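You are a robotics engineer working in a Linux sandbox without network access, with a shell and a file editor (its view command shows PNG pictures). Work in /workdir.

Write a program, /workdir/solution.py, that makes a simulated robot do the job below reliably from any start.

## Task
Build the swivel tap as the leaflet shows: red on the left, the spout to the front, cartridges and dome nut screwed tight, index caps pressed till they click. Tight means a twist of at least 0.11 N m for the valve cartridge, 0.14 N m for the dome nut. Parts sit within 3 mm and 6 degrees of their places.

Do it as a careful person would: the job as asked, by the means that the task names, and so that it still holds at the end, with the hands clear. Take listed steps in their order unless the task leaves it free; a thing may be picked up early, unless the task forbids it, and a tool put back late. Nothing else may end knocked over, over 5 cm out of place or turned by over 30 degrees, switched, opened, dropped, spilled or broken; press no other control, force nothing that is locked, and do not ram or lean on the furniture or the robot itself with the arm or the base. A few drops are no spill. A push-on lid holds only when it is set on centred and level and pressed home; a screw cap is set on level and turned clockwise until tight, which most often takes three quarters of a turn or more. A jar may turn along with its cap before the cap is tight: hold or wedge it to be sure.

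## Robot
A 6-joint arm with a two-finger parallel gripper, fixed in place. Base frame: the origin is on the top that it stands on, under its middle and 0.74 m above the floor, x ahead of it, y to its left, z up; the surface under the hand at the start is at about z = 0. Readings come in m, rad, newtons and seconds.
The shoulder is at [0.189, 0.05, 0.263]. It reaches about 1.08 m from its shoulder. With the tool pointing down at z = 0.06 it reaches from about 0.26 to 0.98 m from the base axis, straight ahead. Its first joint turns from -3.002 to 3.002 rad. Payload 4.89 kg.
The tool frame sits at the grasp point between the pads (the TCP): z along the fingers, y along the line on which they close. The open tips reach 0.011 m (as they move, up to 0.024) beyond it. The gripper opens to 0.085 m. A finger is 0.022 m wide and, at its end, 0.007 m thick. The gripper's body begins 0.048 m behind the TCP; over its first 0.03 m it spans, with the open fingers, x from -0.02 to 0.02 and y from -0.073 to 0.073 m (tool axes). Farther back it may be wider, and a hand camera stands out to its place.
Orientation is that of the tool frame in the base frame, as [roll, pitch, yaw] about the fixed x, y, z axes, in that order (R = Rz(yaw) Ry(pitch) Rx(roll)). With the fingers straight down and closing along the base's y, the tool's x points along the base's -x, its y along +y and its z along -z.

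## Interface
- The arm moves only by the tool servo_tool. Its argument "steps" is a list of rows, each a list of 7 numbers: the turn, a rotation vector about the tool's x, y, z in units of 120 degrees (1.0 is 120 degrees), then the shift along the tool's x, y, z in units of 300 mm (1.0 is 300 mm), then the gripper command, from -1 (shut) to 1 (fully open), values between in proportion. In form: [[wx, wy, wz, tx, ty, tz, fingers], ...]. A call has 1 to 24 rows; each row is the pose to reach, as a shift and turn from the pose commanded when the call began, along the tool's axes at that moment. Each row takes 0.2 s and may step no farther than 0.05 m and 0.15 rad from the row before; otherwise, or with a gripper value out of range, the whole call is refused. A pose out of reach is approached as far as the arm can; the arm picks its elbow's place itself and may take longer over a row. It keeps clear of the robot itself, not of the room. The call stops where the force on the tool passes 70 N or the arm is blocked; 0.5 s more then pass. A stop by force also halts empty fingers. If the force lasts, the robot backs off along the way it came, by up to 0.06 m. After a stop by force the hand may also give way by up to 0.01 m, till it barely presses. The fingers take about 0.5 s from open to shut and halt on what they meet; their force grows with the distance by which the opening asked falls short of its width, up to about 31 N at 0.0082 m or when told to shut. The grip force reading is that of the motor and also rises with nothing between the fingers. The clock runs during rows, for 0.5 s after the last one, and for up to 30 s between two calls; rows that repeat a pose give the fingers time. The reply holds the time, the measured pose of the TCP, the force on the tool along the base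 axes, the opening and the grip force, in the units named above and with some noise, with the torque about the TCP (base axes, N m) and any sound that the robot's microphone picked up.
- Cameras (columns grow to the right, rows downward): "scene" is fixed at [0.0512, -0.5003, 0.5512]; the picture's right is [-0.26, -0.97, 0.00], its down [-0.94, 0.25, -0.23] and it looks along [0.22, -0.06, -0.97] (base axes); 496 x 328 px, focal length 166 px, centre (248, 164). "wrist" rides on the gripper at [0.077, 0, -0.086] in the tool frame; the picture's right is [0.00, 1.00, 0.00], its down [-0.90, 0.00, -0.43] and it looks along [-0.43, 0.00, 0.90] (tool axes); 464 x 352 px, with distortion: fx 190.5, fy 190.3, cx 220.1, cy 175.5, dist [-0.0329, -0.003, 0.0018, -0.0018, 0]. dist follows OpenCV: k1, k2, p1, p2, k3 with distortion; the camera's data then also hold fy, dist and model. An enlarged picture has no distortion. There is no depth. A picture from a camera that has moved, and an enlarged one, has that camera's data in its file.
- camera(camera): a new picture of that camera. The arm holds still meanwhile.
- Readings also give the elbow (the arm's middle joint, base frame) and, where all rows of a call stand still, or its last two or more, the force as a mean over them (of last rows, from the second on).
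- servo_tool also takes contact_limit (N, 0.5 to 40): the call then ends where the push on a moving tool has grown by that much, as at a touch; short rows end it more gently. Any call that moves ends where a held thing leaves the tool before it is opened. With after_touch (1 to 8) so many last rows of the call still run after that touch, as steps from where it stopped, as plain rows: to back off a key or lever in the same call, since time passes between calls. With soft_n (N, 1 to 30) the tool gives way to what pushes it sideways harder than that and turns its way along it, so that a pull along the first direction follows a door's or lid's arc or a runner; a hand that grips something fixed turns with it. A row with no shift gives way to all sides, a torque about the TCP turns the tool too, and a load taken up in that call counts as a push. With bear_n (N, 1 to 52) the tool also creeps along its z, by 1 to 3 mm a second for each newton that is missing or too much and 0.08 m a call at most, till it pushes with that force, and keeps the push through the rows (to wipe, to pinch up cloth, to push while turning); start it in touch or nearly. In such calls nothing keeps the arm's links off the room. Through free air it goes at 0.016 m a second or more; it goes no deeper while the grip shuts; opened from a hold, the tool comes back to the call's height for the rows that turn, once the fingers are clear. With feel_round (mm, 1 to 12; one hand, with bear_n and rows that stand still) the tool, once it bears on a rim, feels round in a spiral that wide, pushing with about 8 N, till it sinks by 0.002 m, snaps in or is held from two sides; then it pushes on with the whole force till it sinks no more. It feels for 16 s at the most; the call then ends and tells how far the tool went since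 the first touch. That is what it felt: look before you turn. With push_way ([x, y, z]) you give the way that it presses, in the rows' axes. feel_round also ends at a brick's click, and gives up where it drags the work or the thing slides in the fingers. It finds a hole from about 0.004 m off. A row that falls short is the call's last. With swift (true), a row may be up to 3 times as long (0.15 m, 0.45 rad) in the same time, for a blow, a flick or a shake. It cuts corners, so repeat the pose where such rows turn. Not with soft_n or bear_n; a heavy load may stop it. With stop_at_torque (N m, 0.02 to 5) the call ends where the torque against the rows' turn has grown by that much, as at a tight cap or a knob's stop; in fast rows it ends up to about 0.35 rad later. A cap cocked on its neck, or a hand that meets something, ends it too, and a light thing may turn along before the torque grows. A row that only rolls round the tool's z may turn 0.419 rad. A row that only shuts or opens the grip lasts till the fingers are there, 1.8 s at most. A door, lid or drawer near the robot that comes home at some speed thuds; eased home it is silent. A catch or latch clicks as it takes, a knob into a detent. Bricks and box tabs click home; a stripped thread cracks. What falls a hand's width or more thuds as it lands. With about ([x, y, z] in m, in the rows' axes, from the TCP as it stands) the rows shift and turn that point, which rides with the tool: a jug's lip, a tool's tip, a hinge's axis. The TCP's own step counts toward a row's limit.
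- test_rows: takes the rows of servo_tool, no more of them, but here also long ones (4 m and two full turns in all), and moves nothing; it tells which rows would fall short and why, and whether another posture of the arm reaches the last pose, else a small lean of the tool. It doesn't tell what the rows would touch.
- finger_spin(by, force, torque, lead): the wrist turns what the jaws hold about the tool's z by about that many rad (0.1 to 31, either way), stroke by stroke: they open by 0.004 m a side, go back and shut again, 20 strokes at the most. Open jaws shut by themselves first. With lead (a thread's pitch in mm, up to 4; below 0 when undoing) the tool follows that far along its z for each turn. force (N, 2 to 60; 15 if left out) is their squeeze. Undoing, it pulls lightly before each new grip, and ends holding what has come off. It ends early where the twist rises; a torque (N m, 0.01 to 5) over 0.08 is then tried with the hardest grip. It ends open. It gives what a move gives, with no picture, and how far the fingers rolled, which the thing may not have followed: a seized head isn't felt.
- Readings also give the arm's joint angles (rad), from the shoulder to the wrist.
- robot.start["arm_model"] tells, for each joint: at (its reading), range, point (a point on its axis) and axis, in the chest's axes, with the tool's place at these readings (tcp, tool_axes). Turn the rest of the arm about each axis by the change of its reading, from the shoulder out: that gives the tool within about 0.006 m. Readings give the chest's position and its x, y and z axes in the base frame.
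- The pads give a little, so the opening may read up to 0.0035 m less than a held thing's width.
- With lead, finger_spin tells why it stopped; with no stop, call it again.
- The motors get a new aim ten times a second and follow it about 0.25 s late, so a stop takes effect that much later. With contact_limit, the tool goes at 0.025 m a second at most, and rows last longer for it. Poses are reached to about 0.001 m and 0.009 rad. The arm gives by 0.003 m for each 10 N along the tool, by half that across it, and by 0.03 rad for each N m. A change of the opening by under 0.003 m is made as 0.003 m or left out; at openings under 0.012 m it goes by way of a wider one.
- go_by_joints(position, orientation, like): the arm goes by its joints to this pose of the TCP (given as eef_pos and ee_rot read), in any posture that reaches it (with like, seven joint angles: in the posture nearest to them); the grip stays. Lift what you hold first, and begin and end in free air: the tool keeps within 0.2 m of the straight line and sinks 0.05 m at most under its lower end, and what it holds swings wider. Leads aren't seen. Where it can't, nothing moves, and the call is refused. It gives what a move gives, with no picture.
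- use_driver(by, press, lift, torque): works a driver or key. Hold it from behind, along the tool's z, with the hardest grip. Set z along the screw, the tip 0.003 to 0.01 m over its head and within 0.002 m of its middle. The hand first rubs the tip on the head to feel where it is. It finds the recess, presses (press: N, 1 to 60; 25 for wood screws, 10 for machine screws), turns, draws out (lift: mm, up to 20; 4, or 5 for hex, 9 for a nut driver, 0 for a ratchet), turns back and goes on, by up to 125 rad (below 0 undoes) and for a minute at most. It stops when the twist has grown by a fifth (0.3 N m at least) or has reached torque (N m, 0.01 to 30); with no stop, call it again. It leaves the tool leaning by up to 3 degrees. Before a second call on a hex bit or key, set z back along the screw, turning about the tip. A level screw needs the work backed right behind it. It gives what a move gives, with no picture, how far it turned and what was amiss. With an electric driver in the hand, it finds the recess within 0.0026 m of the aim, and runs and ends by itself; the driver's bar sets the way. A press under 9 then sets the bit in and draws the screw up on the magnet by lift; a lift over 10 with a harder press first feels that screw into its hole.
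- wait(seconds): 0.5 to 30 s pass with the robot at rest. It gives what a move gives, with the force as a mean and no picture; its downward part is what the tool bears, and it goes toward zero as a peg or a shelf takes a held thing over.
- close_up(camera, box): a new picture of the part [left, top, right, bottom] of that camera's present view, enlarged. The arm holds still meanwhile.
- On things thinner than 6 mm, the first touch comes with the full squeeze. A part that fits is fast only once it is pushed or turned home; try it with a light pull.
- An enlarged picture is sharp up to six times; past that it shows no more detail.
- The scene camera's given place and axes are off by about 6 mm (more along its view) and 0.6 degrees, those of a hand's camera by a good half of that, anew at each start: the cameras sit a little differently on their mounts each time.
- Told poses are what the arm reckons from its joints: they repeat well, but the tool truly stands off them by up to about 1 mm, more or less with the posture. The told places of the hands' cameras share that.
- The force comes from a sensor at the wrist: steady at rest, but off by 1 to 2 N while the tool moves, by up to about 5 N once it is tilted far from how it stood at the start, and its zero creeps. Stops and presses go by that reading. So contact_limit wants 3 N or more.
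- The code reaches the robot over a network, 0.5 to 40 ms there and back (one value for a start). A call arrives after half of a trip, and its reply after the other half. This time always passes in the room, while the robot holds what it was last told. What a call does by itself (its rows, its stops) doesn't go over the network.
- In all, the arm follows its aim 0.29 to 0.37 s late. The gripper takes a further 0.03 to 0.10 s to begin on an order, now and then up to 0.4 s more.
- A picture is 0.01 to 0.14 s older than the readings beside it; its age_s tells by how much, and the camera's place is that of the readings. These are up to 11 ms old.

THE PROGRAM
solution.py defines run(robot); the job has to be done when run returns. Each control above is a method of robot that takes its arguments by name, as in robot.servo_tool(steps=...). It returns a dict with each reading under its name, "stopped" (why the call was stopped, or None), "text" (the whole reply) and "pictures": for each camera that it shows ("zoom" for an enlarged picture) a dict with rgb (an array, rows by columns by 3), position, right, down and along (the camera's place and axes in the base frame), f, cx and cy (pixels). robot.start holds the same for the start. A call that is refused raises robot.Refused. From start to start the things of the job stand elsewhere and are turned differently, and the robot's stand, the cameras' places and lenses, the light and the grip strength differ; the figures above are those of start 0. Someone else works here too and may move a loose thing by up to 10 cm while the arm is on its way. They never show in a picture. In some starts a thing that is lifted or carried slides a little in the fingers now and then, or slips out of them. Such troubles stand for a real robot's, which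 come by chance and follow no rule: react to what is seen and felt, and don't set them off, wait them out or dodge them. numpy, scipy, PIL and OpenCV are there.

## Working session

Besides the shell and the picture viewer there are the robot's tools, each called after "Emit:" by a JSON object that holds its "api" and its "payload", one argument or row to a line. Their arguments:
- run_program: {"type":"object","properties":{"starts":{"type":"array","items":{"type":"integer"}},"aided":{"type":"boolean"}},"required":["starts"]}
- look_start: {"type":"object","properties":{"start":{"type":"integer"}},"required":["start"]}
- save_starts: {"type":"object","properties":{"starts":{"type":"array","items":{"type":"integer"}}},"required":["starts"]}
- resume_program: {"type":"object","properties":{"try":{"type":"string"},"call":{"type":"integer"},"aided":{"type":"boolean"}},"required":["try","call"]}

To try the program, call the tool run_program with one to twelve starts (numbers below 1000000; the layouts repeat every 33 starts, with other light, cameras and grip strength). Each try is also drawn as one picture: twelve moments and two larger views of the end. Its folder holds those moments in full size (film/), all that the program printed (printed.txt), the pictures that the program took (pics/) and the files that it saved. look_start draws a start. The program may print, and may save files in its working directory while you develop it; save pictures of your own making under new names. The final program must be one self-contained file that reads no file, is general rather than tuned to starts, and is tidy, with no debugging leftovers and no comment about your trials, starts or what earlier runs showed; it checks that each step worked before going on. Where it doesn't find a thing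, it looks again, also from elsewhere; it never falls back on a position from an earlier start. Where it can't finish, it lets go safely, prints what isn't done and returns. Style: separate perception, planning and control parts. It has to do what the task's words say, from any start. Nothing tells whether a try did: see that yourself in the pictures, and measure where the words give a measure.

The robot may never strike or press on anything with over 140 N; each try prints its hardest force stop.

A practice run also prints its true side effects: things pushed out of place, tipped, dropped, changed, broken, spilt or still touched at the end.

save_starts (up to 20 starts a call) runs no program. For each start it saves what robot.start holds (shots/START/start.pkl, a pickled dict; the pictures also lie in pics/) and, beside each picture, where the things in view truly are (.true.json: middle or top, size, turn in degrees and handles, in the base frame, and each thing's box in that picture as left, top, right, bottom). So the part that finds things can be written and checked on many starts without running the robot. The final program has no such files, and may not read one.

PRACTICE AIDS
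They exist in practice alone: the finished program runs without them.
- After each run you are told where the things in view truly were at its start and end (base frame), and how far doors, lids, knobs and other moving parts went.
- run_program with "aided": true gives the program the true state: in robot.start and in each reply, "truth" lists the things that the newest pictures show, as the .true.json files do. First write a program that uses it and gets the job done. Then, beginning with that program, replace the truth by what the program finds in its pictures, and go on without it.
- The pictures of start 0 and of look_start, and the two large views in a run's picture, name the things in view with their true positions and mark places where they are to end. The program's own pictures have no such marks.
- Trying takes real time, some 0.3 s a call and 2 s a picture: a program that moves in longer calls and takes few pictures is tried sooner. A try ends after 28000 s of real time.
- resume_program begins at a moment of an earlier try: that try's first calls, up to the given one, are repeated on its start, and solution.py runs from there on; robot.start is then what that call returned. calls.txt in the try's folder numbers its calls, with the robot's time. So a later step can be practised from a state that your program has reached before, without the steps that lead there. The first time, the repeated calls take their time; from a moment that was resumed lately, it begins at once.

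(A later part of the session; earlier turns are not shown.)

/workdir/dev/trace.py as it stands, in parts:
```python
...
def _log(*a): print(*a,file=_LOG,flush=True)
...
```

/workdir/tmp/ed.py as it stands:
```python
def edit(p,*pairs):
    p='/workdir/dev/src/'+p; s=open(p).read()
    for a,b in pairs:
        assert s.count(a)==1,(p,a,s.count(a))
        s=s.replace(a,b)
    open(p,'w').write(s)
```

```bash
cd /workdir; cat dev/src/00_head.py dev/src/50_job.py
```

```text
"""Build the swivel tap from its loose parts, in the order of the leaflet.

The file has five sections: the kit's measures, perception, planning, control and the job.
Lengths are in m and angles in rad, in the robot's base frame unless something else is said.
"""
from contextlib import suppress
from dataclasses import dataclass
from functools import lru_cache
from itertools import chain, islice, product
from typing import NamedTuple

import cv2
import numpy as np
from scipy import ndimage
from scipy.optimize import least_squares, minimize
from scipy.spatial.transform import Rotation

MM = 1e-3
UP = np.array([0.0, 0.0, 1.0])


class Pose(NamedTuple):
    """A frame: its origin, and its axes as the columns of a matrix."""
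    p: np.ndarray
    R: np.ndarray

    def to_base(self, points):
        return np.asarray(points, float) @ self.R.T + self.p

    def to_local(self, points):
        return (np.asarray(points, float) - self.p) @ self.R

    def carry(self, local):
        """The pose in the base frame of a pose given in this frame."""
        return Pose(self.to_base(local.p), self.R @ local.R)

    def inverse(self):
        return Pose(-self.p @ self.R, self.R.T)

    def shifted(self, shift):
        return Pose(self.p + shift, self.R)

    def at_height(self, z):
        return Pose(point(self.p, z), self.R)


def point(xy, z):
    return np.array([xy[0], xy[1], z], float)


def heading(angle):
    """Level unit vectors at these angles."""
    angle = np.asarray(angle, float)
    return np.stack([np.cos(angle), np.sin(angle), np.zeros_like(angle)], -1)


def bearing(vector):
    return np.arctan2(vector[1], vector[0])


def turn(rotation_vector):
    return Rotation.from_rotvec(rotation_vector).as_matrix()


def level_frame(xy, angle=0.0):
    return Pose(point(xy, 0.0), turn(angle * UP))


def turn_between(R0, R1):
    """The rotation vector from R0 to R1, in the axes of R0."""
    return Rotation.from_matrix(R0.T @ R1).as_rotvec()


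def alike(a, b, distance, angle):
    """Whether two poses differ by less than this."""
    return np.linalg.norm(a.p - b.p) < distance and np.linalg.norm(turn_between(a.R, b.R)) < angle


def wrap(angle, period=2 * np.pi):
    return (angle + period / 2) % period - period / 2


def unit(vectors):
    return vectors / np.linalg.norm(vectors, axis=-1, keepdims=True)


def lean(frame):
    """The angle between a frame's z axis and the vertical."""
    return np.arccos(np.clip(frame.R[2, 2], -1, 1))


def gap(a, b):
    """Level distance between two points."""
    return np.hypot(a[0] - b[0], a[1] - b[1])


def circle(count):
    return heading(np.arange(count) * 2 * np.pi / count)


# ======================================================================================
# The job
# ======================================================================================

class Load(NamedTuple):
    """What is in the hand."""
    part: Part      # as it stood where it was picked up
    grip: Grip


class Job:
    """Looks, plans and moves, step by step, and checks each step before the next."""

    ATTEMPTS = 10
    LOOKOUTS = [(0.48, 0.0), (0.45, -0.17), (0.45, 0.15)]
    CALIBRATION_POSES = [(-2.4, 0, 0.26), (-2.0, -0.05, 0.18), (-0.8, 0.05, 0.18),
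                         (0.4, 0, 0.26), (1.0, -0.05, 0.18), (2.4, 0.05, 0.18)]     # spin, x on the body, height
    SURVEYED = (0.62, 0.33)                                                          # half sizes, round the body
    NEAR_SURVEY = [(0, -0.11), (-0.3, -0.11), (-0.3, 0.11), (0, 0.11), (0.3, 0.11), (0.3, -0.11)]
    WIDE_SURVEY = [(0.48, -0.2), (0.16, -0.22), (-0.16, -0.22), (-0.48, -0.2),
                   (-0.48, 0.2), (-0.16, 0.17), (0.16, 0.17), (0.48, 0.2)]

    def __init__(self, robot):
        self.arm = Arm(robot)
        self.camera = Camera(robot, self.arm)
        self.bench = Bench(None)
        self.planner = Planner(self.arm.kinematics, self.bench)
        self.load = None
        self.to_do = list(STEPS)
        self.surveys = 0
        self.reached_station = False    # whether the part of this step has been on its station

    def run(self):
        try:
            self.find_tap()
            self.calibrate()
            self.survey()
            while self.to_do:
                self.build(*self.to_do[0])
                self.to_do.pop(0)
            self.aim_spout()
        except Trouble as trouble:
            print(f'Stopped: {trouble}.')
        self.withdraw()
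        for kind, station in self.to_do:
            print(f'Not done: {kind.name} at the {station} station.')

    def build(self, kind, station):
        """One step of the leaflet. After a trouble it looks anew and goes on from what it sees."""
        seated, self.reached_station = self.bench.seated(kind, station), False
        for attempt in range(self.ATTEMPTS):
            try:
                left = self.recover(seated) if attempt else None
                if left is None:
                    self.make_room(seated)
                    self.fetch(kind)
                    self.set_on(seated)
                else:
                    self.take_again(left, seated)
                self.fasten(seated)
                self.check_seat(seated)
                if kind is SPOUT:
                    self.aim_spout()
                self.bench.built.append(seated)
                return
            except Trouble as trouble:
                print(f'{kind.name}: {trouble}.')
        raise Trouble(f'the {kind.name} could not be fitted')

    def recover(self, seated):
        """Frees the hand and looks round; gives the part if it was left on its station."""
        doubted = [seated.kind] + ([] if self.load is None else [self.load.part.kind])
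        self.let_go()
        left = self.look_on_station(seated) if self.reached_station else None
        if left is None:
            self.survey(doubted)
            if sum(part.kind is seated.kind for part in self.bench.loose) < self.wanted().count(seated.kind):
                left = self.look_on_station(seated)
        self.reached_station = left is not None
        return left

    def wanted(self):
        return [kind for kind, _ in self.to_do]

    # ---- getting about ---------------------------------------------------------------

    def go(self, options):
        """Travels to the first of the options that the arm can reach, and gives it."""
        points = hand_points(self.arm.asked_opening if self.load is None else self.load.grip.width)[::3]
        if self.load is not None:
            held = Part(self.load.part.kind, self.load.grip.hold.inverse())
            points = np.concatenate([points, held.surface()])
        refused = []
        for option in islice(options, 400):
            if any(gap(option.above.p, pose.p) < 0.05 and np.linalg.norm(turn_between(option.above.R, pose.R)) < 0.15
                   for pose in refused):
                continue
            onward = [] if option.target is None else [option.target]
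            if option.sequel is not None:
                onward += [option.sequel.above, option.sequel.target]
            for route in self.planner.routes(self.arm.aim, option.above, points):
                if self.arm.can_reach(*route, *onward):
                    self.arm.travel(*route)
                    return option
            refused.append(option.above)
        raise Trouble('there is no way to get there')

    def go_high(self, place):
        """Travels to somewhere high over a place, before anything is known of the table."""
        kinematics = self.arm.kinematics
        goals = [kinematics.with_spin(point(place, height), -UP, spin) for height in (0.38, 0.32)
                 for spin in (kinematics.spin(self.arm.aim), 0.0, 1.5, -1.5)]
        goals = [goal for goal in goals if kinematics.slack(goal) > 0]
        for goal in goals:
            if self.arm.can_reach(goal):
                self.arm.travel(goal)
                return
        if not any(self.arm.jump(goal) for goal in goals):
            raise Trouble('the arm finds no way over the table')

    def rise(self, height):
        """Takes the tool straight up to this height, or as near to it as the arm reaches."""
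        goal = self.arm.kinematics.raised(self.arm.aim, height)
        if goal is not self.arm.aim:
            self.arm.travel(goal, pace=0.5)

    def withdraw(self):
        """Sets down what is held, and takes the hand away from the work."""
        try:
            self.let_go()
            if self.bench.body is not None:
                self.go(Option(0, self.planner.over_tap(height)) for height in (0.32, 0.26))
        except Trouble as trouble:
            print(f'While withdrawing: {trouble}.')

    # ---- looking ---------------------------------------------------------------------

    def look_at(self, place, distance, radius, taken=()):
        self.go(self.planner.viewpoints(self.arm.aim, place, distance, taken))
        return self.camera.close(place, radius)

    def find_tap(self):
        """Finds the body from afar, then from straight above."""
        for lookout in (None, *self.LOOKOUTS):
            if lookout is not None:
                self.go_high(lookout)
            body, match = max((find_body(view) for view in (self.camera.scene(), self.camera.whole())),
                              key=lambda found: found[1])
            if match < 0.3:
                continue
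            self.bench.body = body
            self.go_high(body.p)
            view = self.look_at(point(body.p, 0.05), 0.36, 0.15)
            self.bench.body, match = find_body(view)
            if match > 0.5 and dots_shown(view, self.bench.body) > 0.5:
                self.arm.kinematics.wall = self.bench.body.carry(level_frame((0, WALL_BEHIND)))
                return
        self.bench.body = None
        raise Trouble('the body of the tap is not to be seen')

    def calibrate(self):
        """Measures the body's place and the camera's mount from views of the bare body."""
        body, views = self.bench.body, []
        for spin, x, z in self.CALIBRATION_POSES:
            pose = self.arm.kinematics.with_spin(body.to_base([x, -0.02, z]), -UP, spin)
            if self.arm.can_reach(pose):
                self.arm.travel(pose)
                views.append(self.camera.close(body.to_base([0, -0.02, 0.06]), 0.085))
        for search in (12 * MM, 6 * MM, 3 * MM):
            sightings = [sighting for view in views for sighting in sight_marks(view, body, search)]
            if len(sightings) < 8:
                raise Trouble('the marks on the body do not show')
            self.camera.mount, body, error = solve_mount(sightings, body)
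        if error > 0.8 * MM:
            raise Trouble('the views of the body do not agree')
        self.bench.body = body

    def survey(self, doubted=()):
        """Finds all loose parts anew, each time from slightly different places.

        If some are missing, it looks on from farther out. The doubted kinds may have fallen over.
        """
        bench, wanted = self.bench, self.wanted()
        offset = 0.04 * heading(2.4 * self.surveys) * (self.surveys > 0)
        self.surveys += 1
        close_views, whole_views = [], []
        for places in (self.NEAR_SURVEY, self.WIDE_SURVEY):
            for xy in places:
                try:
                    close_views.append(self.look_at(bench.body.to_base(point(xy, 0) + offset), 0.42, 0.2))
                except Trouble:
                    continue
                if bench.ground is None:
                    whole_views.append(self.camera.whole())
            if not close_views:
                continue
            bench.ground = bench.ground or Ground(whole_views, bench.body)
            bench.loose = find_parts(close_views, Grid(bench.body, self.SURVEYED, 1.5 * MM), bench.body, wanted)
            bench.stand = find_stand(bench.loose) or bench.stand
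            for kind in dict.fromkeys(wanted):
                sure = [part for part in bench.loose
                        if part.kind is not kind or kind not in doubted or kind not in TOPPLING and part.score > 0.45]
                if sum(part.kind is kind for part in sure) < wanted.count(kind):
                    self.seek_fallen(kind, close_views, sure)
            if len(bench.loose) == len(wanted):
                break

    def seek_fallen(self, kind, views, others):
        """Looks for a part by its outline, among others. If it has fallen, that counts, not what was taken for it."""
        bench, tried = self.bench, []
        for guess in propose_fallen(views, Grid(bench.body, self.SURVEYED, 2.5 * MM), kind, others):
            if len(tried) == 3 or on_body(bench.body, guess.middle) or any(gap(guess.middle, p) < 0.05 for p in tried):
                continue
            tried.append(guess.middle)
            seen = self.look_from_sides(guess, others)
            if seen is not None:
                if lean(seen.frame) > 0.25 or all(gap(seen.frame.p, part.frame.p) > 0.01 for part in bench.loose):
                    bench.loose = others + [seen]
                return

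    def look_from_sides(self, part, others):
        """A part that may lie in any way, as it shows from above and from both sides; None if it doesn't."""
        views = []
        with suppress(Trouble):
            for _ in range(3):
                views.append(self.look_at(part.middle, 0.26, part.reach + 0.025, views))
        return locate_fallen(views, part, others + self.bench.built) if views else None

    def view_of(self, part, margin, in_hand=False):
        middle = part.frame.to_base(np.mean([height for _, height in part.kind.rims]) * UP)
        view = self.camera.close(middle, part.kind.radius + margin + 0.014, in_hand)
        view.covers = [] if in_hand else self.bench.on_axis(part.frame.p)
        return view

    def look_closely(self, part, search, shifts):
        """What shows of a part near where it should be."""
        return locate(self.view_of(part, search), part, search, shifts)

    def look_on_station(self, seated):
        """The part that has been left on its station, if it shows there; a cap may lie anywhere on its handle."""
        self.go(self.planner.viewpoints(self.arm.aim, seated.top, 0.2))
        search = HANDLE.radius if seated.kind in CAP.values() else 6 * MM
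        view = self.view_of(seated, search)
        left = locate(view, seated, search, np.array([0, 5, 10, 20, 30, 45]) * MM)
        return left if left.score > seated.kind.shows and shows_colour(view, left) else None

    def look_in_hand(self):
        """Measures how the held part sits in the fingers; tells whether it shows there."""
        self.check_load()
        seen = locate_held(self.view_of(self.held(), 6 * MM, in_hand=True), self.held())
        if seen.score > 0.7:
            self.load = Load(self.load.part, self.load.grip._replace(hold=seen.frame.inverse().carry(self.arm.pose)))
        return seen.score > 0.7

    # ---- taking and setting down -----------------------------------------------------

    def make_room(self, seated):
        """Moves away the parts that would be hard to get at once this one is on the tap."""
        for part in self.planner.hemmed_in(self.arm.aim, seated):
            self.pick(part)
            self.set_down()

    def fetch(self, kind):
        """Takes a part of this kind in a grip that it can be fitted with."""
        def best_cost(part):
            return min((option.cost for option in self.planner.grips(self.arm.aim, part)), default=np.inf)

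        for _ in range(8):
            parts = [part for part in self.bench.loose if part.kind is kind]
            if not parts:
                raise Trouble('it is nowhere to be seen')
            part = min(parts, key=best_cost)
            self.pick(self.planner.crowding(self.arm.aim, part) or part)
            if self.load.part is part and self.load.grip.use == 'fit':
                return
            self.set_down()
        raise Trouble('no good grip on it was found')

    def approach(self, part):
        """Brings the open hand over a part, which is looked at closely; gives the grip to take."""
        in_doubt, least = part.lies or not self.planner.grips(self.arm.aim, part), 0.57
        for _ in range(4):
            if in_doubt:
                seen = self.look_from_sides(part, [other for other in self.bench.loose if other is not part])
                if seen is None:
                    break
                part.frame, least = seen.frame, 0.5
            grip = self.go(self.planner.grips(self.arm.aim, part)).grip
            self.arm.set_opening(grip.opening)
            if part.lies:
                return grip
            view, shifts = self.view_of(part, 8 * MM), np.array(part.kind.rests) - part.frame.p[2]
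            seen = locate(view, part, 8 * MM, [0.0, *shifts[(abs(shifts) > MM) & (abs(shifts) < 0.02)]])
            in_doubt = seen.score < least or part.kind not in TOPPLING and locate_on_end(view, part).on_head
            if not in_doubt:
                moved, part.frame = np.linalg.norm(seen.frame.p - part.frame.p), seen.frame
                if moved < 4 * MM:
                    return grip
        raise Trouble(f'the {part.kind.name} is not where it was')

    def grasp(self, part):
        """Closes the fingers on a part; gives the height that the hand came from."""
        grip = self.approach(part)
        pose = part.frame.carry(grip.hold)
        near = pose.shifted(0.01 * unit(UP - pose.R[2, 1] * pose.R[:, 1]))    # the last bit goes along the pads
        above = near.at_height(self.arm.aim.p[2])
        self.arm.travel(above)
        self.arm.settle_at(above.p)
        self.planner.fruitless.append(pose)
        if self.arm.probe(near.p - above.p, 6, 8 * MM):
            raise Trouble(f'the hand met something on its way down to the {part.kind.name}')
        self.arm.settle_at(near.p)
        if self.arm.probe(pose.p - near.p, 6, 3 * MM) and self.arm.pose.p[2] > pose.p[2] + 3 * MM:
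            raise Trouble(f'the hand met something beside the {part.kind.name}')
        self.arm.set_opening(0)
        if abs(self.arm.opening - grip.width) > 4.5 * MM:
            raise Trouble(f'the fingers did not close on the {part.kind.name} as they should')
        self.planner.fruitless.pop()
        self.load = Load(part, grip)
        return above.p[2]

    def pick(self, part):
        height = self.grasp(part)
        self.bench.loose.remove(part)
        if not part.lies and lean(part.frame) > np.radians(10):    # cocked on a peg or in a hole, it would jam
            self.straighten(part.frame.p)
        if self.arm.probe(0.04 * UP, 15, 8 * MM):
            raise Trouble(f'the {part.kind.name} does not come free')
        self.rise(height)
        self.check_load()

    def check_load(self):
        if self.arm.opening < self.load.grip.width - 6 * MM:
            raise Trouble(f'the {self.load.part.kind.name} has slipped in the fingers')

    def held(self):
        """The held part where the grip has it."""
        return Part(self.load.part.kind, self.arm.pose.carry(self.load.grip.hold.inverse()))

    def straighten(self, foot):
        """Turns the held part upright, with its foot at this place."""
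        axes = self.held().frame.R
        self.arm.travel(Pose(foot, turn(np.cross(axes[:, 2], UP)) @ axes).carry(self.load.grip.hold), pace=0.3)

    def set_down(self):
        """Stands the held part on a free spot of the table."""
        part, grip = self.load
        option = self.go(self.planner.set_downs(self.arm.aim, part, grip))
        if not self.arm.probe(option.target.p - option.above.p + 0.02 * UP, 5, 8 * MM):
            self.arm.probe(-0.048 * UP, 4, 2 * MM)
        self.arm.set_opening(grip.opening)
        self.bench.loose.append(Part(part.kind, option.target.carry(grip.hold.inverse())).settled())
        self.load = None
        self.rise(option.above.p[2])

    def lift_off(self):
        """Draws the held part up till it is higher than the tap; tells whether it came free."""
        start = self.arm.aim
        goal = self.arm.kinematics.raised(start, start.p[2] + self.planner.OVER_TAP - self.held().frame.p[2])
        return goal is start or not self.arm.probe(goal.p - start.p, 20, 8 * MM)

    def let_go(self):
        """Leaves the hand empty and clear of what it was working on."""
        if self.load is not None and self.arm.opening > 4 * MM:
            part, grip = self.load
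            if self.arm.opening < grip.width - 6 * MM:    # it hangs by a thinner place, higher up
                slide = part.kind.height - part.kind.tips - 0.01
                self.load = Load(part, grip._replace(hold=grip.hold.shifted(slide * UP)))
            if self.lift_off():
                self.set_down()
        self.load = None
        self.arm.set_opening(self.arm.opening + 8 * MM)
        self.rise(min(self.arm.aim.p[2] + 0.1, 0.2))

    # ---- fitting ---------------------------------------------------------------------

    def line_up(self, seated):
        """Brings the held part, as the camera shows it, upright over its station."""
        for _ in range(3):
            if not self.look_in_hand():
                raise Trouble('it does not show in the hand')
            frame = self.held().frame
            miss = point(seated.frame.p - frame.p, 0)
            if lean(frame) > np.radians(15):
                raise Trouble('it has tipped in the fingers')
            if lean(frame) > np.radians(1.8):
                self.straighten(frame.p + miss)
            elif np.linalg.norm(miss) > 1.5 * MM:
                self.arm.settle_at(self.arm.pose.p + miss)
            else:
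                return

    def set_on(self, seated):
        """Sets the held part on its station, as far down as it goes without fastening."""
        kind = seated.kind

        def above(height):
            return self.held().frame.p[2] - height

        self.go(self.planner.fittings(self.arm.aim, seated, self.load.grip))
        self.line_up(seated)
        self.reached_station, self.arm.clicks = True, 0
        self.arm.probe(-above(kind.entry + 4 * MM) * UP, 6, 6 * MM)
        self.arm.settle_at(self.arm.pose.p + point(seated.frame.p - self.held().frame.p, 0), 0.3 * MM)
        for limit, feel, slack in ((6, False, 1.2 * MM), (14, False, 1.5 * MM), (12, True, 2.5 * MM)):
            if feel:
                self.arm.bear(10, feel_round=4)
            self.arm.probe(-max(above(kind.set_on) + 2 * MM, MM) * UP, limit, 3 * MM)
            if above(kind.set_on) < slack or self.look_in_hand() and above(kind.set_on) < slack:
                return
        raise Trouble('it does not go on')

    def take_again(self, left, seated):
        """Grips a part that was left on its station, and sets it on anew if it isn't well on."""
        self.grasp(left)
        well_on = (gap(left.frame.p, seated.frame.p) < 2 * MM and lean(left.frame) < np.radians(3)
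                   and left.frame.p[2] < seated.kind.set_on + 2 * MM)
        if not well_on and self.lift_off():
            self.set_on(seated)

    def fasten(self, seated):
        """Screws the part tight or presses it home where it needs that, and takes the hand off."""
        kind, grip = seated.kind, self.load.grip
        self.load = None
        if kind in THREADS:
            self.arm.bear(6)    # a touch may be felt before the threads meet
            slide = grip.hold.p[2] - hold_at(grip.width, kind.tips, 0.0, 0.0).p[2]
            if slide > 3 * MM:
                self.arm.set_opening(grip.width + 10 * MM)
                self.arm.probe(-slide * UP, 6, 3 * MM)
            if not any(self.arm.screw(*THREADS[kind]) for _ in range(5)):
                raise Trouble('it does not get tight')
        self.arm.set_opening(grip.width + 10 * MM)
        self.rise(max(self.arm.aim.p[2] + 0.03, 0.17))
        if kind in CAP.values():
            self.press_home(seated)

    def press_home(self, seated):
        """Presses a cap with the shut fingers, harder and harder, until it has clicked."""
        self.arm.set_opening(0)
        contact = seated.top + tip_reach(0) * UP
        self.arm.travel(Pose(contact + 8 * MM * UP, self.arm.aim.R))
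        for limit in (20, 38):
            self.arm.probe((contact[2] - 0.02 - self.arm.pose.p[2]) * UP, limit, 2 * MM)
            if self.arm.clicks:
                break
        else:
            self.arm.bear(50)
        self.rise(contact[2] + 0.035)
        self.arm.set_opening(0.04)
        if not self.arm.clicks:
            raise Trouble('it did not click')

    def check_seat(self, seated):
        """Looks whether a part sits in its place; in doubt, also from straight above.

        The first look is aslant, so a part that sits too high shows as shifted.
        """
        seen = self.look_closely(seated, 5 * MM, ())
        if seen.score > seated.kind.shows and gap(seen.frame.p, seated.frame.p) < 1.5 * MM:
            return
        self.go(self.planner.viewpoints(self.arm.aim, seated.top, 0.2))
        seen = self.look_closely(seated, 5 * MM, (0.0, 5 * MM, 10 * MM))
        if (seen.score < seated.kind.shows or np.linalg.norm(seen.frame.p - seated.frame.p) > 2.5 * MM
                or lean(seen.frame) > np.radians(5)):
            raise Trouble('it does not sit in its place')

    def aim_spout(self):
        """Looks where the spout points, and swings it to the front if it is off."""
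        seated = self.bench.seated(SPOUT, 'middle')
        for allowed in np.radians([1.3, 1.8, 2.3, 2.8]):
            view = self.look_at(seated.frame.to_base(TUBE[4]), 0.28, 0.11)
            seen = find_tube([view], seated, bearing(seated.frame.R[:, 0]) + np.radians(np.arange(-45, 46, 3)))
            error = turn_between(seated.frame.R, seen.frame.R)[2]
            if abs(error) < allowed:
                return
            self.swing_spout(seen, -error - np.sign(error) * np.radians(1))    # the fingers have play
        raise Trouble('the spout does not point to the front')

    def swing_spout(self, spout, angle):
        """Turns the spout on its post, with its tube loosely between the fingers."""
        option = self.go(self.planner.straddles(self.arm.aim, spout))
        self.arm.set_opening(option.grip.opening)
        if self.arm.probe(option.target.p - option.above.p, 6, 6 * MM):
            raise Trouble('the hand met something beside the spout')
        self.arm.set_opening(option.grip.width)
        self.arm.travel(*(Pose(spout.frame.p, turn(share * angle * UP) @ spout.frame.R).carry(option.grip.hold)
                          for share in (1 / 3, 2 / 3, 1)), pace=0.2)
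        self.arm.set_opening(option.grip.opening)
        self.rise(option.above.p[2])


def run(robot):
    Job(robot).run()
```

```bash
cd /workdir; cat dev/src/40_control.py; cat dev/trace.py; cat tmp/sm.sh; cat dev/build.sh
```

```text
# ======================================================================================
# Control
# ======================================================================================

class Trouble(Exception):
    """A step did not go as planned."""


class Arm:
    """Moves the tool by poses in the base frame, and keeps track of the pose last commanded."""

    ROW_SHIFT, ROW_TURN, MAX_ROWS = 0.045, 0.115, 24
    GIVE = 0.3 * MM    # along the tool, for each newton

    def __init__(self, robot):
        self.robot = robot
        self.kinematics = Kinematics(robot.start)
        self.clicks = 0
        self._read(robot.start)
        self.aim = self.pose
        self.asked_opening = min(self.opening, FULL_OPENING)

    def _read(self, reply):
        self.clicks += any(line.startswith('heard') and ('snap' in line or 'click' in line)
                           for line in reply.get('text', '').splitlines())
        self.pose = Pose(np.array(reply['eef_pos']), Rotation.from_euler('xyz', reply['ee_rot']).as_matrix())
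        self.opening, self.push = reply['opening'], reply['force'][2]
        return reply.get('stopped')

    def _rows(self, poses):
        """The poses as rows; a turn goes on past half a circle the way it began."""
        rows, before = [], np.zeros(3)
        for pose in poses:
            rotation = turn_between(self.aim.R, pose.R)
            other_way = rotation * (1 - 2 * np.pi / max(np.linalg.norm(rotation), 1e-9))
            if rotation.any() and np.linalg.norm(other_way - before) < np.linalg.norm(rotation - before):
                rotation = other_way
            before = rotation
            rows.append([*rotation / np.radians(120), *self.aim.to_local(pose.p) / 0.3,
                         2 * self.asked_opening / FULL_OPENING - 1])
        return rows

    def _servo(self, poses, **options):
        """Goes through the poses, one row each; gives the reason of a stop, if there is one."""
        for first in range(0, len(poses), self.MAX_ROWS):
            batch = poses[first:first + self.MAX_ROWS]
            try:
                stopped = self._read(self.robot.servo_tool(steps=self._rows(batch), **options))
            except self.robot.Refused as refusal:
                raise Trouble(f'a move was refused: {refusal}') from refusal
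            if stopped:
                return stopped
            self.aim = batch[-1]
        return None

    def _paced(self, path, pace):
        """Rows along a path that start and end gently."""
        steps = [max(np.linalg.norm(b.p - a.p) / self.ROW_SHIFT,
                     np.linalg.norm(turn_between(a.R, b.R)) / self.ROW_TURN) for a, b in zip(path, path[1:])]
        progress = np.concatenate([[0], np.cumsum(steps)]) / pace
        count = int(np.ceil(progress[-1] + 2 * min(1.0, progress[-1])))
        speeds = np.minimum(1.0, (np.minimum(np.arange(count), np.arange(count)[::-1]) + 1) / 3)
        rows = []
        for reached in np.cumsum(speeds) / max(speeds.sum(), 1e-9) * progress[-1]:
            position = np.interp(reached, progress, np.arange(len(path)))
            k = min(int(position), len(path) - 2)
            rows.append(between(path[k], path[k + 1], position - k))
        return rows

    def travel(self, *goals, pace=1.0):
        """Moves through free air, from goal to goal."""
        rows, start = [], self.aim
        for goal in goals:
            rows += self._paced(self.kinematics.path(start, goal), pace)
            start = goal
        stopped = self._servo(rows + [start])
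        if stopped or np.linalg.norm(self.pose.p - start.p) > 0.01:
            self.aim = self.pose
            raise Trouble(f'a free move ended early: {stopped}')
        self.aim = between(self.aim, self.pose, 0.6)

    def can_reach(self, *goals):
        """Whether the robot itself finds the way through these goals free."""
        poses, start = [], self.aim
        for goal in goals:
            poses += self.kinematics.path(start, goal, self.MAX_ROWS // len(goals) + 1)[1:]
            start = goal
        if min(map(self.kinematics.slack, poses)) < min(self.kinematics.slack(self.aim), 0) - 0.03:
            return False
        try:
            verdict = self.robot.test_rows(steps=self._rows(poses))
        except self.robot.Refused:
            return True
        return 'row' not in str(verdict.get('would fall short', ''))

    def settle_at(self, p, tolerance=0.35 * MM):
        """Nudges the tool until it reads this position; the joints move in small steps."""
        for _ in range(4):
            miss = p - self.pose.p
            if gap(p, self.pose.p) < tolerance and abs(miss[2]) < 1.0 * MM:
                return
            stopped = self._servo([self.aim.shifted(0.8 * miss)] * 2)
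            if stopped:
                self.aim = self.pose
                raise Trouble(f'a small move ended early: {stopped}')

    def probe(self, shift, limit, step):
        """Moves straight on until the push has grown by `limit`; tells whether it has."""
        start, count = self.aim, int(np.ceil(np.linalg.norm(shift) / step))
        poses = [start.shifted(shift * (k + 1) / count) for k in range(count)]
        stopped = self._servo(poses, contact_limit=limit)
        if stopped:
            way = unit(shift)
            self.aim = start.shifted(way * ((self.pose.p - start.p) @ way))
            if 'changed by as much as was asked' not in stopped:
                self.aim = self.pose
                raise Trouble(f'a guarded move ended early: {stopped}')
        return bool(stopped)

    def bear(self, force, **options):
        """Pushes down with this force for a moment, and eases off till it barely touches."""
        self._servo([self.aim] * 4, bear_n=force, **options)
        self.aim = self.pose.shifted(-self.GIVE * max(self.push - 1, 0) * UP)
        self._servo([self.pose])

    def screw(self, pitch, twist):
        """Turns what is between the jaws clockwise for a while; tells whether it has got tight."""
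        stopped = self._read(self.robot.finger_spin(by=14.0, force=20, torque=twist, lead=pitch))
        self.aim, self.asked_opening = self.pose, self.opening
        if self.opening < 0.01:
            raise Trouble('it got lost while it was turned')
        return 'rose to the torque' in (stopped or '')

    def jump(self, goal):
        """Goes by the joints, where no straight way is free; tells whether it found a way."""
        try:
            self._read(self.robot.go_by_joints(position=goal.p.tolist(), like=list(self.robot.start['joint angles']),
                                               orientation=Rotation.from_matrix(goal.R).as_euler('xyz').tolist()))
        except self.robot.Refused:
            return False
        self.aim = self.pose
        return True

    def set_opening(self, opening):
        self.asked_opening = float(np.clip(opening, 0.0, FULL_OPENING))
        self._servo([self.aim])


def between(a, b, share):
    return Pose(a.p + share * (b.p - a.p), a.R @ turn(share * turn_between(a.R, b.R)))


class Camera:
    """Takes pictures, most of them with the wrist camera."""

    def __init__(self, robot, arm):
        self.robot, self.arm = robot, arm
        self.lens = robot.start['pictures']['wrist']
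        self.mount = CAMERA_MOUNT

    def scene(self):
        return View(self.robot.camera(camera='scene')['pictures']['scene'])

    def whole(self):
        return View(self.robot.camera(camera='wrist')['pictures']['wrist'], self.mount, hand_blocks(self.arm.opening))

    def close(self, place, radius, in_hand=False):
        """A view of the ball with this radius round a place, as far as the camera can see it."""
        tool = self.arm.pose
        local = Pose(tool.to_base(self.mount.p), tool.R @ self.mount.R).to_local(place)
        size = np.array(self.lens['rgb'].shape[1::-1])
        middle = local[:2] / local[2] * self.lens['f'] + (self.lens['cx'], self.lens['cy'])
        half = size * np.clip(self.lens['f'] * radius * np.linalg.norm(local) / local[2] ** 2 / size[1], 1 / 12, 0.5)
        middle = np.clip(middle, half, size - half)
        box = [int(round(value)) for value in (*(middle - half), *(middle + half))]
        picture = self.robot.close_up(camera='wrist', box=box)['pictures']['zoom']
        return View(picture, self.mount, None if in_hand else hand_blocks(self.arm.opening))




import pickle as _pk, time as _tm, traceback as _tb
_LOG=open('log.txt','w')
def _log(*a): print(*a,file=_LOG,flush=True)
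def _f(x,k=1e3): return np.round(np.asarray(x,float)*k,1).tolist()
class Rec:
    def __init__(s,r): s._r=r; s.pics=[]; s.start=r.start; s.Refused=r.Refused; s.truth=r.start.get('truth',[]); s.n=0; s.w=r.start['opening']; s.t=0; s.tag=[]
    def __getattr__(s,n):
        f=getattr(s._r,n)
        def g(**k):
            rep=f(**k); s.n+=1
            if 'truth' in rep and rep.get('pictures'): s.truth=rep['truth']
            if n=='test_rows':
                if 'row' in str(rep.get('would fall short','')): _log('      #%d refused'%s.n,str(rep['would fall short'])[:110])
            elif 'eef_pos' in rep:
                s.w=rep['opening']; s.t=rep['t']
                heard=[l for l in rep['text'].splitlines() if l.startswith(('heard','fingers rolled','the tool went'))]
                o={a:b for a,b in k.items() if a!='steps'}
                _log('      #%d %.0fs'%(s.n,rep['t']),n[:6],len(k.get('steps',[])),o or '',_f(rep['eef_pos']),'F',rep['force'],'w',_f(rep['opening']),rep['grip_force'],*heard,(rep['stopped'] or '')[:130].replace('the force on the tool changed by as much as was asked; the commanded pose now lies on the row\'s line, as far along as the tool got','touch')[:130])
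            if n in('camera','close_up'):
                for c,p in rep.get('pictures',{}).items(): s.pics.append({**p,'rgb':cv2.imencode('.png',p['rgb'])[1],'tag':'/'.join(s.tag),'w':s.w,'n':s.n,'truth':rep.get('truth')})
            return rep
        return g
def _d(a):
    if isinstance(a,Part): return f'<{a.kind.name} {_f(a.frame.p)} lean {np.degrees(lean(a.frame)):.1f} yaw {np.degrees(bearing(a.frame.R[:,0])):.1f} s {a.score:.2f}>'
    if isinstance(a,Kind): return a.name
    if isinstance(a,Grip): return f'<grip {a.use} {_f(a.opening)} tilt {np.degrees(np.arccos(np.clip(-a.hold.R[2,2],-1,1))):.0f}>'
    if isinstance(a,Option): return f'<opt {a.cost:.2f} {_f(a.above.p)} {_d(a.grip)}>'
    if isinstance(a,str): return a
    return ''
def _wrap(name):
    f=getattr(Job,name)
    def g(self,*a,**k):
        r=self.arm.robot; r.tag.append(name); t=_tm.process_time()
        if name not in('go','look_closely','look_in_hand'): _log('  '*len(r.tag)+name,*map(_d,a))
        try: out=f(self,*a,**k)
        except Trouble as e: _log('  '*len(r.tag)+'!! '+name,e); raise
        finally: r.tag.pop()
        if name in('go','look_closely'): _log('  '*len(r.tag)+'  '+name,'#%d'%r.n,*map(_d,a),'->',_d(out),'%.1fs'%(_tm.process_time()-t))
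        if name=='look_closely' and r.truth:
            c=a[0].frame.to_base([0.0615,0,0.0305] if a[0].kind is SPOUT else [0,0,a[0].kind.height/2]); u=min(r.truth,key=lambda u:np.linalg.norm(u['centre']-c)); _log('          truth',u['name'],u['centre'],u['yaw'],u['tilt'])
        if name=='survey':
            for p in self.bench.loose: _log('       ',_d(p))
        if name=='calibrate': _log('     mount',_f(self.camera.mount.p-CAMERA_MOUNT.p),'body',_f(self.bench.body.p),np.degrees(bearing(self.bench.body.R[:,0])))
        return out
    setattr(Job,name,g)
for _n in 'look_on_station seek_fallen look_from_sides go_high take_again aim_spout swing_spout grasp look_in_hand build go withdraw find_tap calibrate survey look_closely make_room fetch pick set_down let_go recover line_up set_on fasten press_home check_seat'.split():
    if hasattr(Job,_n): _wrap(_n)
_locate=locate_held
def locate_held(view,part):
    o=_locate(view,part); d=(o.frame.p-part.frame.p)@view.tool.R
    _log('          held #%d'%_R[0].n,_d(part),'->',_d(o),'moved',_f(d),'SLID' if np.linalg.norm(d)>2*MM or o.score<0.85 else '')
    return o
_aim=find_tube
def find_tube(views,hub,*a):
    o=_aim(views,hub,*a)
    if a: _log('          spout',_d(o),[(u['yaw'],u['tilt']) for u in _R[0].truth if 'spout' in u['name']])
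    return o
_ly=locate_fallen
def locate_fallen(views,g,*a):
    o=_ly(views,g,*a); _log('          fallen',len(views),'guess',_d(g),'->',_d(o),'centre',o and _f(o.frame.to_base([0.0615,0,0.0305] if o.kind is SPOUT else [0,0,o.kind.height/2])),[(u['centre'],u['yaw'],u['tilt']) for u in _R[0].truth if np.linalg.norm(np.array(u['centre'])-(o or g).middle)<0.04]); return o
_lo=locate
def locate(view,part,*a):
    o=_lo(view,part,*a); t=_R[0].tag
    if t and t[-1]=='grasp':
        c=part.frame.to_base([0.0615,0,0.0305] if part.kind is SPOUT else [0,0,part.kind.height/2]); u=min(_R[0].truth or [dict(name='',centre=[0,0,0],yaw=0,tilt=0)],key=lambda u:np.linalg.norm(u['centre']-c))
        _log('          close #%d'%_R[0].n,_d(part),'->',_d(o),'truth',u['centre'],u['yaw'],u['tilt'])
    return o
_R=[]
def run(robot):
    robot=Rec(robot); _R[:]=[robot]; job=Job(robot)
    try: job.run()
    except Exception: _log(_tb.format_exc()); print(_tb.format_exc()[-600:])
    finally:
        b=job.bench.body
        _pk.dump(dict(pics=robot.pics,body=None if b is None else tuple(b),mount=tuple(job.camera.mount)),open('d.pkl','wb'))
        print('calls',robot.n,'t',robot.t,'cpu',round(_tm.process_time()))
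#!/bin/bash
# summary of a batch: sm.sh 020
for d in $(ls -d /workdir/runs/$1_* | sort -V); do echo "== $(basename $d) $(tail -1 $d/printed.txt | cut -c1-80)"; grep -n '!! \|SLID\|Traceback\|Error\|swing_spout\|take_again\|feel_round' $d/log.txt | awk '{$1=$1};1' | awk -F'!! [a-z_]* ' '{ if (NF>1) { if ($2==last) next; last=$2 } else last=""; print}' | sed 's/held \(#[0-9]*\) <\([a-z ]*\)\[.*-> <.*lean/held \1 \2 lean/; s/yaw [-0-9.]* //' | cut -c1-150 | head -${2:-8}; done
#!/bin/bash
# usage: build.sh [tail.py]
cd /workdir/dev
cat src/[0-9]*.py > sol.py
if [ -n "$1" ]; then cat sol.py $1 > ../solution.py; else cp sol.py ../solution.py; fi
python3 -m py_compile ../solution.py && wc -l ../solution.py
```

```bash
cd /workdir/tmp; cat > e1.py <<'EOF'
from ed import edit
edit('50_job.py', ("""        except Trouble as trouble:
            print(f'Stopped: {trouble}.')
""", """        except Exception as failure:    # whatever it was, the hand has to let go
            print(f'Stopped: {failure}.')
"""))
EOF
python3 e1.py
cd ../dev; python3 - <<'EOF'
s=open('trace.py').read()
s=s.replace("""        except Trouble as e: _log('  '*len(r.tag)+'!! '+name,e); raise
""","""        except Trouble as e: _log('  '*len(r.tag)+'!! '+name,e); raise
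        except Exception: _log(_tb.format_exc()); raise
""")
open('trace.py','w').write(s)
EOF
./build.sh trace.py; cat src/32_choose.py | sed -n 1,320p
```

```text
2333 ../solution.py
class Grip(NamedTuple):
    """A way to hold a part."""
    hold: Pose               # the tool's pose in the part's frame
    width: float
    use: str                 # one of USES
    rest: Pose = None        # the part's frame as it is set down at the origin
    opening: float = None    # of the fingers as they come and go


# What a grip is for, each the way to the one before: to fit a part to the tap, to stand it on its foot,
# to lay it on its side, or only to shift it on its head.
USES = ('fit', 'stand', 'lay', 'shift')


class Option(NamedTuple):
    """A pose to travel to, and what is planned from there."""
    cost: float
    above: Pose
    target: Pose = None
    grip: Grip = None
    sequel: 'Option' = None    # what has to be within reach afterwards


def hold_at(width, tips, yaw, tilt, aside=0.0):
    """The tool's pose round an upright axis, with the lowest corner of the fingertips at `tips`.

    With `aside`, the axis runs that far from the middle of the pads.
    """
    R = tool_axes(yaw, tilt)
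    crossing = aside - np.sign(tilt) * np.interp(abs(tilt), np.radians([0, 20, 45]), [0, 7.5 * MM, 10 * MM])
    height = tips + (11 * MM + np.sign(tilt) * crossing) * abs(np.sin(tilt))
    return Pose(height * UP - R @ (crossing, 0, tip_reach(width)), R)


def hold_across(kind, R, leans):
    """The tool's pose with these axes round a squat part, as deep as the table lets the fingertips
    reach while the part leans about its x axis by each of these angles."""
    asides, depths = np.linspace(-8, 8, 17) * MM, 6 * MM
    for angle in leans:
        up = (turn([angle, 0, 0]) @ R)[2]
        middle = kind.radius * np.sin(angle) + kind.height / 2 * abs(np.cos(angle))
        depths = np.minimum(depths, (middle - 1.5 * MM - asides * up[0] - 11 * MM * abs(up[0])) / -up[2])
    best = np.argmax(depths - 0.1 * abs(asides))
    return Pose(kind.height / 2 * UP + R @ (-asides[best], 0, depths[best] - tip_reach(kind.width)), R)


def resting(kind, axes):
    """The frame over the origin in which a part with these axes touches the table."""
    return Pose(-Part(kind, Pose(np.zeros(3), axes)).surface()[:, 2].min() * UP, axes)


class Planner:
    """Ranks viewpoints, grips, ways to fit or set down a part, and routes between them."""

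    YAWS = np.radians(np.arange(0, 360, 15))
    SIDEWAYS = np.radians([90, -90])
    TILTS = np.radians([10, 20, 30, 45, 55, -10, -20, -30, -45, -55])
    EDGE_HOLDS = [(0.0, 5.5 * MM), (0.17, 9 * MM), (0.35, 12.5 * MM)]    # tilt, and how far beside the pads' middle
    LINE_OF_SIGHT = unit(np.array([-0.14, 0.0, 1.0]))    # the middle of what the fingers leave free
    WORK_AREA = (0.425, 0.275)                           # half sizes round the body, for what is set down
    OVER_LOOSE, OVER_TAP = 0.095, 0.152                  # heights that clear any loose part, and the tap

    def __init__(self, kinematics, bench):
        self.kinematics, self.bench = kinematics, bench
        self.fruitless = []    # poses of the tool at which a grip has failed

    def _strain(self, now, *poses):
        """A cost for poses at the edge of the reach or far from the present one; None beyond it."""
        slack = min(self.kinematics.slack(pose) for pose in poses)
        if slack < 4 * MM:
            return None
        spin = self.kinematics.spin(poses[0])
        return (0.5 * ramp(slack, 0.04, 0.0) + 0.3 * ramp(abs(spin), 2.3, 2.9)
                + 0.03 * abs(spin - self.kinematics.spin(now)))

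    @staticmethod
    def _ranked(options):
        return sorted(options, key=lambda option: option.cost)

    @staticmethod
    def _lifted(pose, points, height):
        """The pose straight above this one at which the lowest of these points has that height."""
        return pose.shifted((height - pose.to_base(points)[:, 2].min()) * UP)

    def viewpoints(self, now, place, distance, taken=()):
        """Poses that show a place from about straight above, and from other sides than the views taken."""
        options, obstacles = [], self.bench.obstacles()
        for tilt, yaw in product(np.radians([8, 0, 18, -10, 28, -20, 40, -32]), self.YAWS):
            R = tool_axes(yaw, tilt)
            pose = Pose(place - R @ (CAMERA_MOUNT.p + distance * self.LINE_OF_SIGHT), R)
            strain = self._strain(now, pose)
            eye = pose.to_base(CAMERA_MOUNT.p)
            if strain is not None and all(gap(eye, view.camera.p) > 0.07 * (k + 1) for k, view in enumerate(taken)):
                options.append(Option(strain + 2 * abs(tilt - np.radians(8)) + 0.4 * gap(pose.p, now.p), pose))
        return (option for option in self._ranked(options)
                if obstacles.clearance(option.above.to_base(hand_points(FULL_OPENING)[::3]), 0.012) > 0.015)

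    def _holds(self, part):
        """The ways to hold a part, as (grip, cost)."""
        if not part.lies:
            return self._upright_holds(part)
        if part.kind is SPOUT:
            return chain(self._holds_of_spout(part), self._upright_holds(part))
        return self._holds_of_cartridge(part) if part.kind in TOPPLING else self._holds_of_cylinder(part)

    def _upright_holds(self, part):
        """Holds on a part from its top: straight ones to fit it, and others to stand it elsewhere."""
        kind = part.kind
        rest = resting(kind, turn([0, NOSE_DIP * (kind is SPOUT), 0]))
        for tilt, yaw in product((0.0, *self.TILTS), self.SIDEWAYS if kind is SPOUT else self.YAWS):
            hold = hold_at(kind.width, kind.tips, yaw, tilt)
            if tilt == 0 and (kind is not SPOUT or self._can_fit_spout(hold)):
                yield Grip(hold, kind.width, 'fit', rest), 0.0
            else:
                yield Grip(hold, kind.width, 'stand', rest), 1.5 + 2 * abs(tilt) + 0.2 * (tilt < 0)
        if kind is not SPOUT and self._crowded(part):
            for (tilt, aside), side, yaw in product(self.EDGE_HOLDS, (1, -1), np.radians(np.arange(0, 360, 5))):
                hold = hold_at(kind.width, kind.tips, yaw, side * tilt, side * aside)
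                yield Grip(hold, kind.width, 'stand', rest), 1.2 + 4 * tilt

    def _holds_of_spout(self, part):
        """Holds to lay a fallen spout elsewhere: by its tube, or by its hub if it is on its head."""
        if part.on_head:
            for tilt, yaw in product(np.radians([45, 55, -45, -55]), self.SIDEWAYS):
                hold = Pose(SPOUT.height * UP, UPSIDE_DOWN).carry(hold_at(SPOUT.width, SPOUT.tips, yaw, tilt))
                yield self._to_lay(SPOUT, hold, SPOUT.width), 6.0
        else:
            for k in (3, 4, 5):
                yield from self._laying_holds(part, TUBE[k], TUBE[k + 1] - TUBE[k - 1], 2 * TUBE_RADIUS, 3 + k)

    def _holds_of_cartridge(self, part):
        """Holds to stand a fallen cartridge up, or to lay it elsewhere: by its hexagon, its stem or its ends."""
        for tilt, yaw in product(np.radians([45, 55]), self.SIDEWAYS):
            for tips, aside in ((15 * MM, 0.0), (9 * MM, 6 * MM)):
                hold = hold_at(HEXAGON_WIDTH, tips, yaw, tilt, aside)
                yield Grip(hold, HEXAGON_WIDTH, 'stand', resting(part.kind, np.eye(3))), 3 + aside / 0.01
        for height, width, cost in ((20, HEXAGON_WIDTH, 6), (10, HEXAGON_WIDTH, 7), (31, HEXAGON_WIDTH, 7),
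                                    (54, 8 * MM, 9)):
            yield from self._laying_holds(part, height * MM * UP, UP, width, cost)
        yield from self._laying_holds(part, part.kind.height / 2 * UP, np.eye(3)[0], part.kind.height, 10)

    def _holds_of_cylinder(self, part):
        """Holds to turn a squat part from its head onto its side, or from there till it drops onto its foot;
        and holds to take it where there is room for that."""
        kind, before = part.kind, lean(part.frame)
        use, after = ('lay', np.pi / 2) if part.on_head else ('stand', np.radians(25))
        for tilt, side in product(np.radians([10, 22, 35, 45, 55]), (1, -1)):
            last_tilt = before - after - tilt
            if abs(last_tilt) < np.radians(56):
                R = turn([-before, 0, 0]) @ tool_axes(side * np.pi / 2, side * tilt)
                hold, rest = hold_across(kind, R, (before, after)), resting(kind, turn([after, 0, 0]))
                for spun in (level_frame((0, 0), yaw) for yaw in (self.YAWS if part.on_head else (0.0,))):
                    yield Grip(spun.carry(hold), kind.width, use, rest.carry(spun.inverse())), 3 + abs(tilt - last_tilt)
        if part.on_head:
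            flip = Pose(kind.height * UP, UPSIDE_DOWN)
            for grip, cost in self._upright_holds(part.turned_over()):
                yield Grip(flip.carry(grip.hold), kind.width, 'shift', flip), 6 + cost
        else:
            yield from self._laying_holds(part, kind.height / 2 * UP, UP, kind.width, 6)
            yield from self._laying_holds(part, kind.height / 2 * UP, np.eye(3)[0], kind.height, 7)

    def _laying_holds(self, part, place, way, width, cost):
        """Holds from above on a place of a part, with the pads along a way; both are in the part's frame."""
        place = part.frame.to_base(place)
        site = part.frame.inverse().carry(level_frame(place, bearing(part.frame.R @ way)))
        for depth, tilt, yaw in product((7 * MM, 4 * MM), (0.0, *self.TILTS), (0.0, np.pi)):
            hold = site.carry(hold_at(width, max(place[2] - depth, 1.5 * MM), yaw, tilt))
            yield self._to_lay(part.kind, hold, width), cost + 2 * abs(tilt) + 0.5 * (depth < 5 * MM)

    @staticmethod
    def _to_lay(kind, hold, width):
        return Grip(hold, width, 'lay', resting(kind, min(on_its_side(kind), key=lambda R: (R @ hold.R)[2, 2])))

    def _crowded(self, part):
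        """Whether a part stands so close to something that only the edge of the pads may get at it."""
        return self.bench.obstacles(apart_from=part).clearance(part.frame.p[None]) < part.kind.radius + 0.015

    def _can_fit_spout(self, hold):
        return self.kinematics.slack(self.bench.seated(SPOUT, 'middle').frame.carry(hold)) > 0.01

    def _free_grips(self, now, part, obstacles, uses):
        """The grips for these uses that are in reach and leave the hand clear."""
        for grip, cost in self._holds(part):
            pose, width = part.frame.carry(grip.hold), grip.width
            if grip.use not in uses or pose.R[2, 2] > -0.55 or abs(pose.R[2, 1]) > 0.65:
                continue
            above = self._lifted(pose, hand_points(width), self.OVER_LOOSE)
            above = above.at_height(max(above.p[2], pose.p[2] + part.kind.height - part.kind.tips + 0.015))
            strain = self._strain(now, pose, above)
            lowest = min(each.to_base(hand_points(width))[:, 2].min() for each in (pose, grip.rest.carry(grip.hold)))
            if strain is None or lowest < 0.5 * MM or obstacles.clearance(self.kinematics.underside(pose)) < 0:
                continue
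            for spare, extra_cost in ((14 * MM, 0.0), (7 * MM, 0.5)):
                clearance = obstacles.clearance(pose.to_base(hand_points(width + spare)))
                if clearance > 2 * MM:
                    sight = np.linspace(part.top, above.to_base(CAMERA_MOUNT.p), 20)
                    cost += 0.8 * ramp(clearance, 15 * MM, 0.0) + 0.4 * (obstacles.clearance(sight) < part.kind.radius)
                    cost += sum(alike(pose, other, 0.012, 0.3) for other in self.fruitless) ** 2
                    yield Option(cost + strain + extra_cost, above, pose, grip._replace(opening=width + spare))
                    break

    def grips(self, now, part):
        return self._ranked(self._free_grips(now, part, self.bench.obstacles(apart_from=part), USES))

    def _ease(self, now, part, others):
        """How well a part can be gripped among these others: 3 for fitting it and with room to spare,
        2 with room to spare, 1 barely, 0 not at all."""
        ease = 0
        for option in self._free_grips(now, part, self.bench.obstacles(others), USES):
            roomy = option.grip.opening > option.grip.width + 0.01
            ease = max(ease, 1 + roomy + (roomy and option.grip.use == 'fit'))
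            if ease == 3:
                break
        return ease

    def hemmed_in(self, now, coming):
        """The loose parts that get harder to grip once another part is on the tap."""
        def suffers(part):
            after = self._ease(now, part, self.bench.built + [coming])
            return after < 3 and after < self._ease(now, part, self.bench.built)

        return [part for part in self.bench.loose
                if part.kind is not coming.kind and gap(part.frame.p, coming.frame.p) < 0.25 and suffers(part)]

    def crowding(self, now, part):
        """A neighbour that has to be moved away before a part can be gripped, if there is one."""
        others = sorted((other for other in self.bench.loose if other is not part),
                        key=lambda other: min(gap(place, part.frame.p) for place, _, _ in other.posts()))
        for count in range(4):
            if self._ease(now, part, others[count:] + self.bench.built):
                return next((other for other in others[:count] if self.grips(now, other)), None)
        return None

    def fittings(self, now, seated, grip):
        """The ways to bring a held part over its station."""
        obstacles = self.bench.obstacles(apart_from=seated)
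        options = []
        for yaw in (0.0,) if seated.kind is SPOUT else self.YAWS:
            frame = Pose(seated.frame.p, turn(yaw * UP) @ seated.frame.R)
            pose, above = frame.carry(grip.hold), frame.at_height(self.OVER_TAP).carry(grip.hold)
            strain = self._strain(now, pose, above)
            clearance = obstacles.clearance(pose.to_base(hand_points(grip.width + 10 * MM)))
            if strain is not None and clearance > 0:
                options.append(Option(strain + 0.2 * abs(self.kinematics.spin(pose))
                                      + ramp(clearance, 15 * MM, 0.0), above, pose))
        return self._ranked(options)

    def straddles(self, now, spout):
        """The ways to bring the fingers down to both sides of the spout's tube."""
        options = []
        for yaw in (0.0, np.pi):
            hold = hold_at(2 * TUBE_RADIUS, TUBE[6, 2] - TUBE_RADIUS, yaw, 0.0).shifted(point(TUBE[6], 0))
            pose = spout.frame.carry(hold)
            above = pose.shifted(0.055 * UP)
            strain = self._strain(now, pose, above)
            if strain is not None:
                options.append(Option(strain, above, pose, Grip(hold, 2 * TUBE_RADIUS + 2 * MM, 'fit', opening=0.04)))
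        return self._ranked(options)

    def set_downs(self, now, part, grip):
        """The ways to set a held part down where it can be gripped better, the nearest first."""
        kind, bench = part.kind, self.bench
        next_use = USES[max(USES.index(grip.use) - 1, 0)]
        obstacles = bench.obstacles([other for other in bench.loose if other is not part] + bench.finished())
        spots = Grid(bench.body, self.WORK_AREA, 0.025).floor.reshape(-1, 3)
        spots = [spot for spot in spots[bench.ground.room(spots) > 0.1]
                 if gap(spot, part.frame.p) > 0.04
                 and self.kinematics.slack(self.kinematics.with_spin(point(spot, 0.1), -UP, 0.0)) > 0.09
                 and obstacles.clearance(spot + circle(12) * kind.radius) > 0.045]
        for spot in sorted(spots, key=lambda spot: gap(spot, now.p)):
            options = []
            for yaw in self.YAWS[::2]:
                placed = Part(kind, level_frame(spot, yaw).carry(grip.rest))
                pose = placed.frame.carry(grip.hold)
                outline = np.concatenate([placed.surface(), pose.to_base(hand_points(grip.opening))])
                above = pose.shifted(self.OVER_LOOSE * UP)
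                strain = self._strain(now, pose, above)
                if (strain is None or outline[:, 2].min() < -3 * MM or obstacles.clearance(outline) < 0.015
                        or obstacles.clearance(self.kinematics.underside(pose)) < 0
                        or bench.ground.room(placed.surface()).min() < 0.03
                        or (np.abs(bench.body.to_local(placed.surface())[:, :2]) > self.WORK_AREA).any()):
                    continue
                sequel = next(self._free_grips(now, placed.settled(), obstacles, (next_use,)), None)
                if sequel is not None:
                    options.append(Option(strain, above, pose, sequel=sequel))
            yield from self._ranked(options)[:2]

    def routes(self, start, goal, points):
        """Lists of poses that take these points of the tool to a goal, over all that is in the way."""
        obstacles = self.bench.obstacles()
        floor = min(self.OVER_LOOSE, *(pose.to_base(points)[:, 2].min() for pose in (start, goal))) - 5 * MM

        def clear(a, b):
            for pose in self.kinematics.path(a, b, 16):
                swept = pose.to_base(points)
                if swept[:, 2].min() < floor or obstacles.clearance(swept, 0.012) < 0.012:
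                    return False
            return True

        for by_the_tap in (False, True):
            for height in (0.0, 0.17, 0.2, 0.23, 0.27, 0.32, 0.37):
                legs = [self.kinematics.raised(pose, height) for pose in (start, goal)]
                if by_the_tap:
                    spin = np.mean([self.kinematics.spin(pose) for pose in legs])
                    legs.insert(1, self.over_tap(max(height, 0.25), spin))
                if all(clear(a, b) for a, b in zip(legs, legs[1:])):
                    yield legs + [goal]
                    break

    def over_tap(self, height, spin=0.0):
        return self.kinematics.with_spin(point(self.bench.body.p, height), -UP, spin)
```

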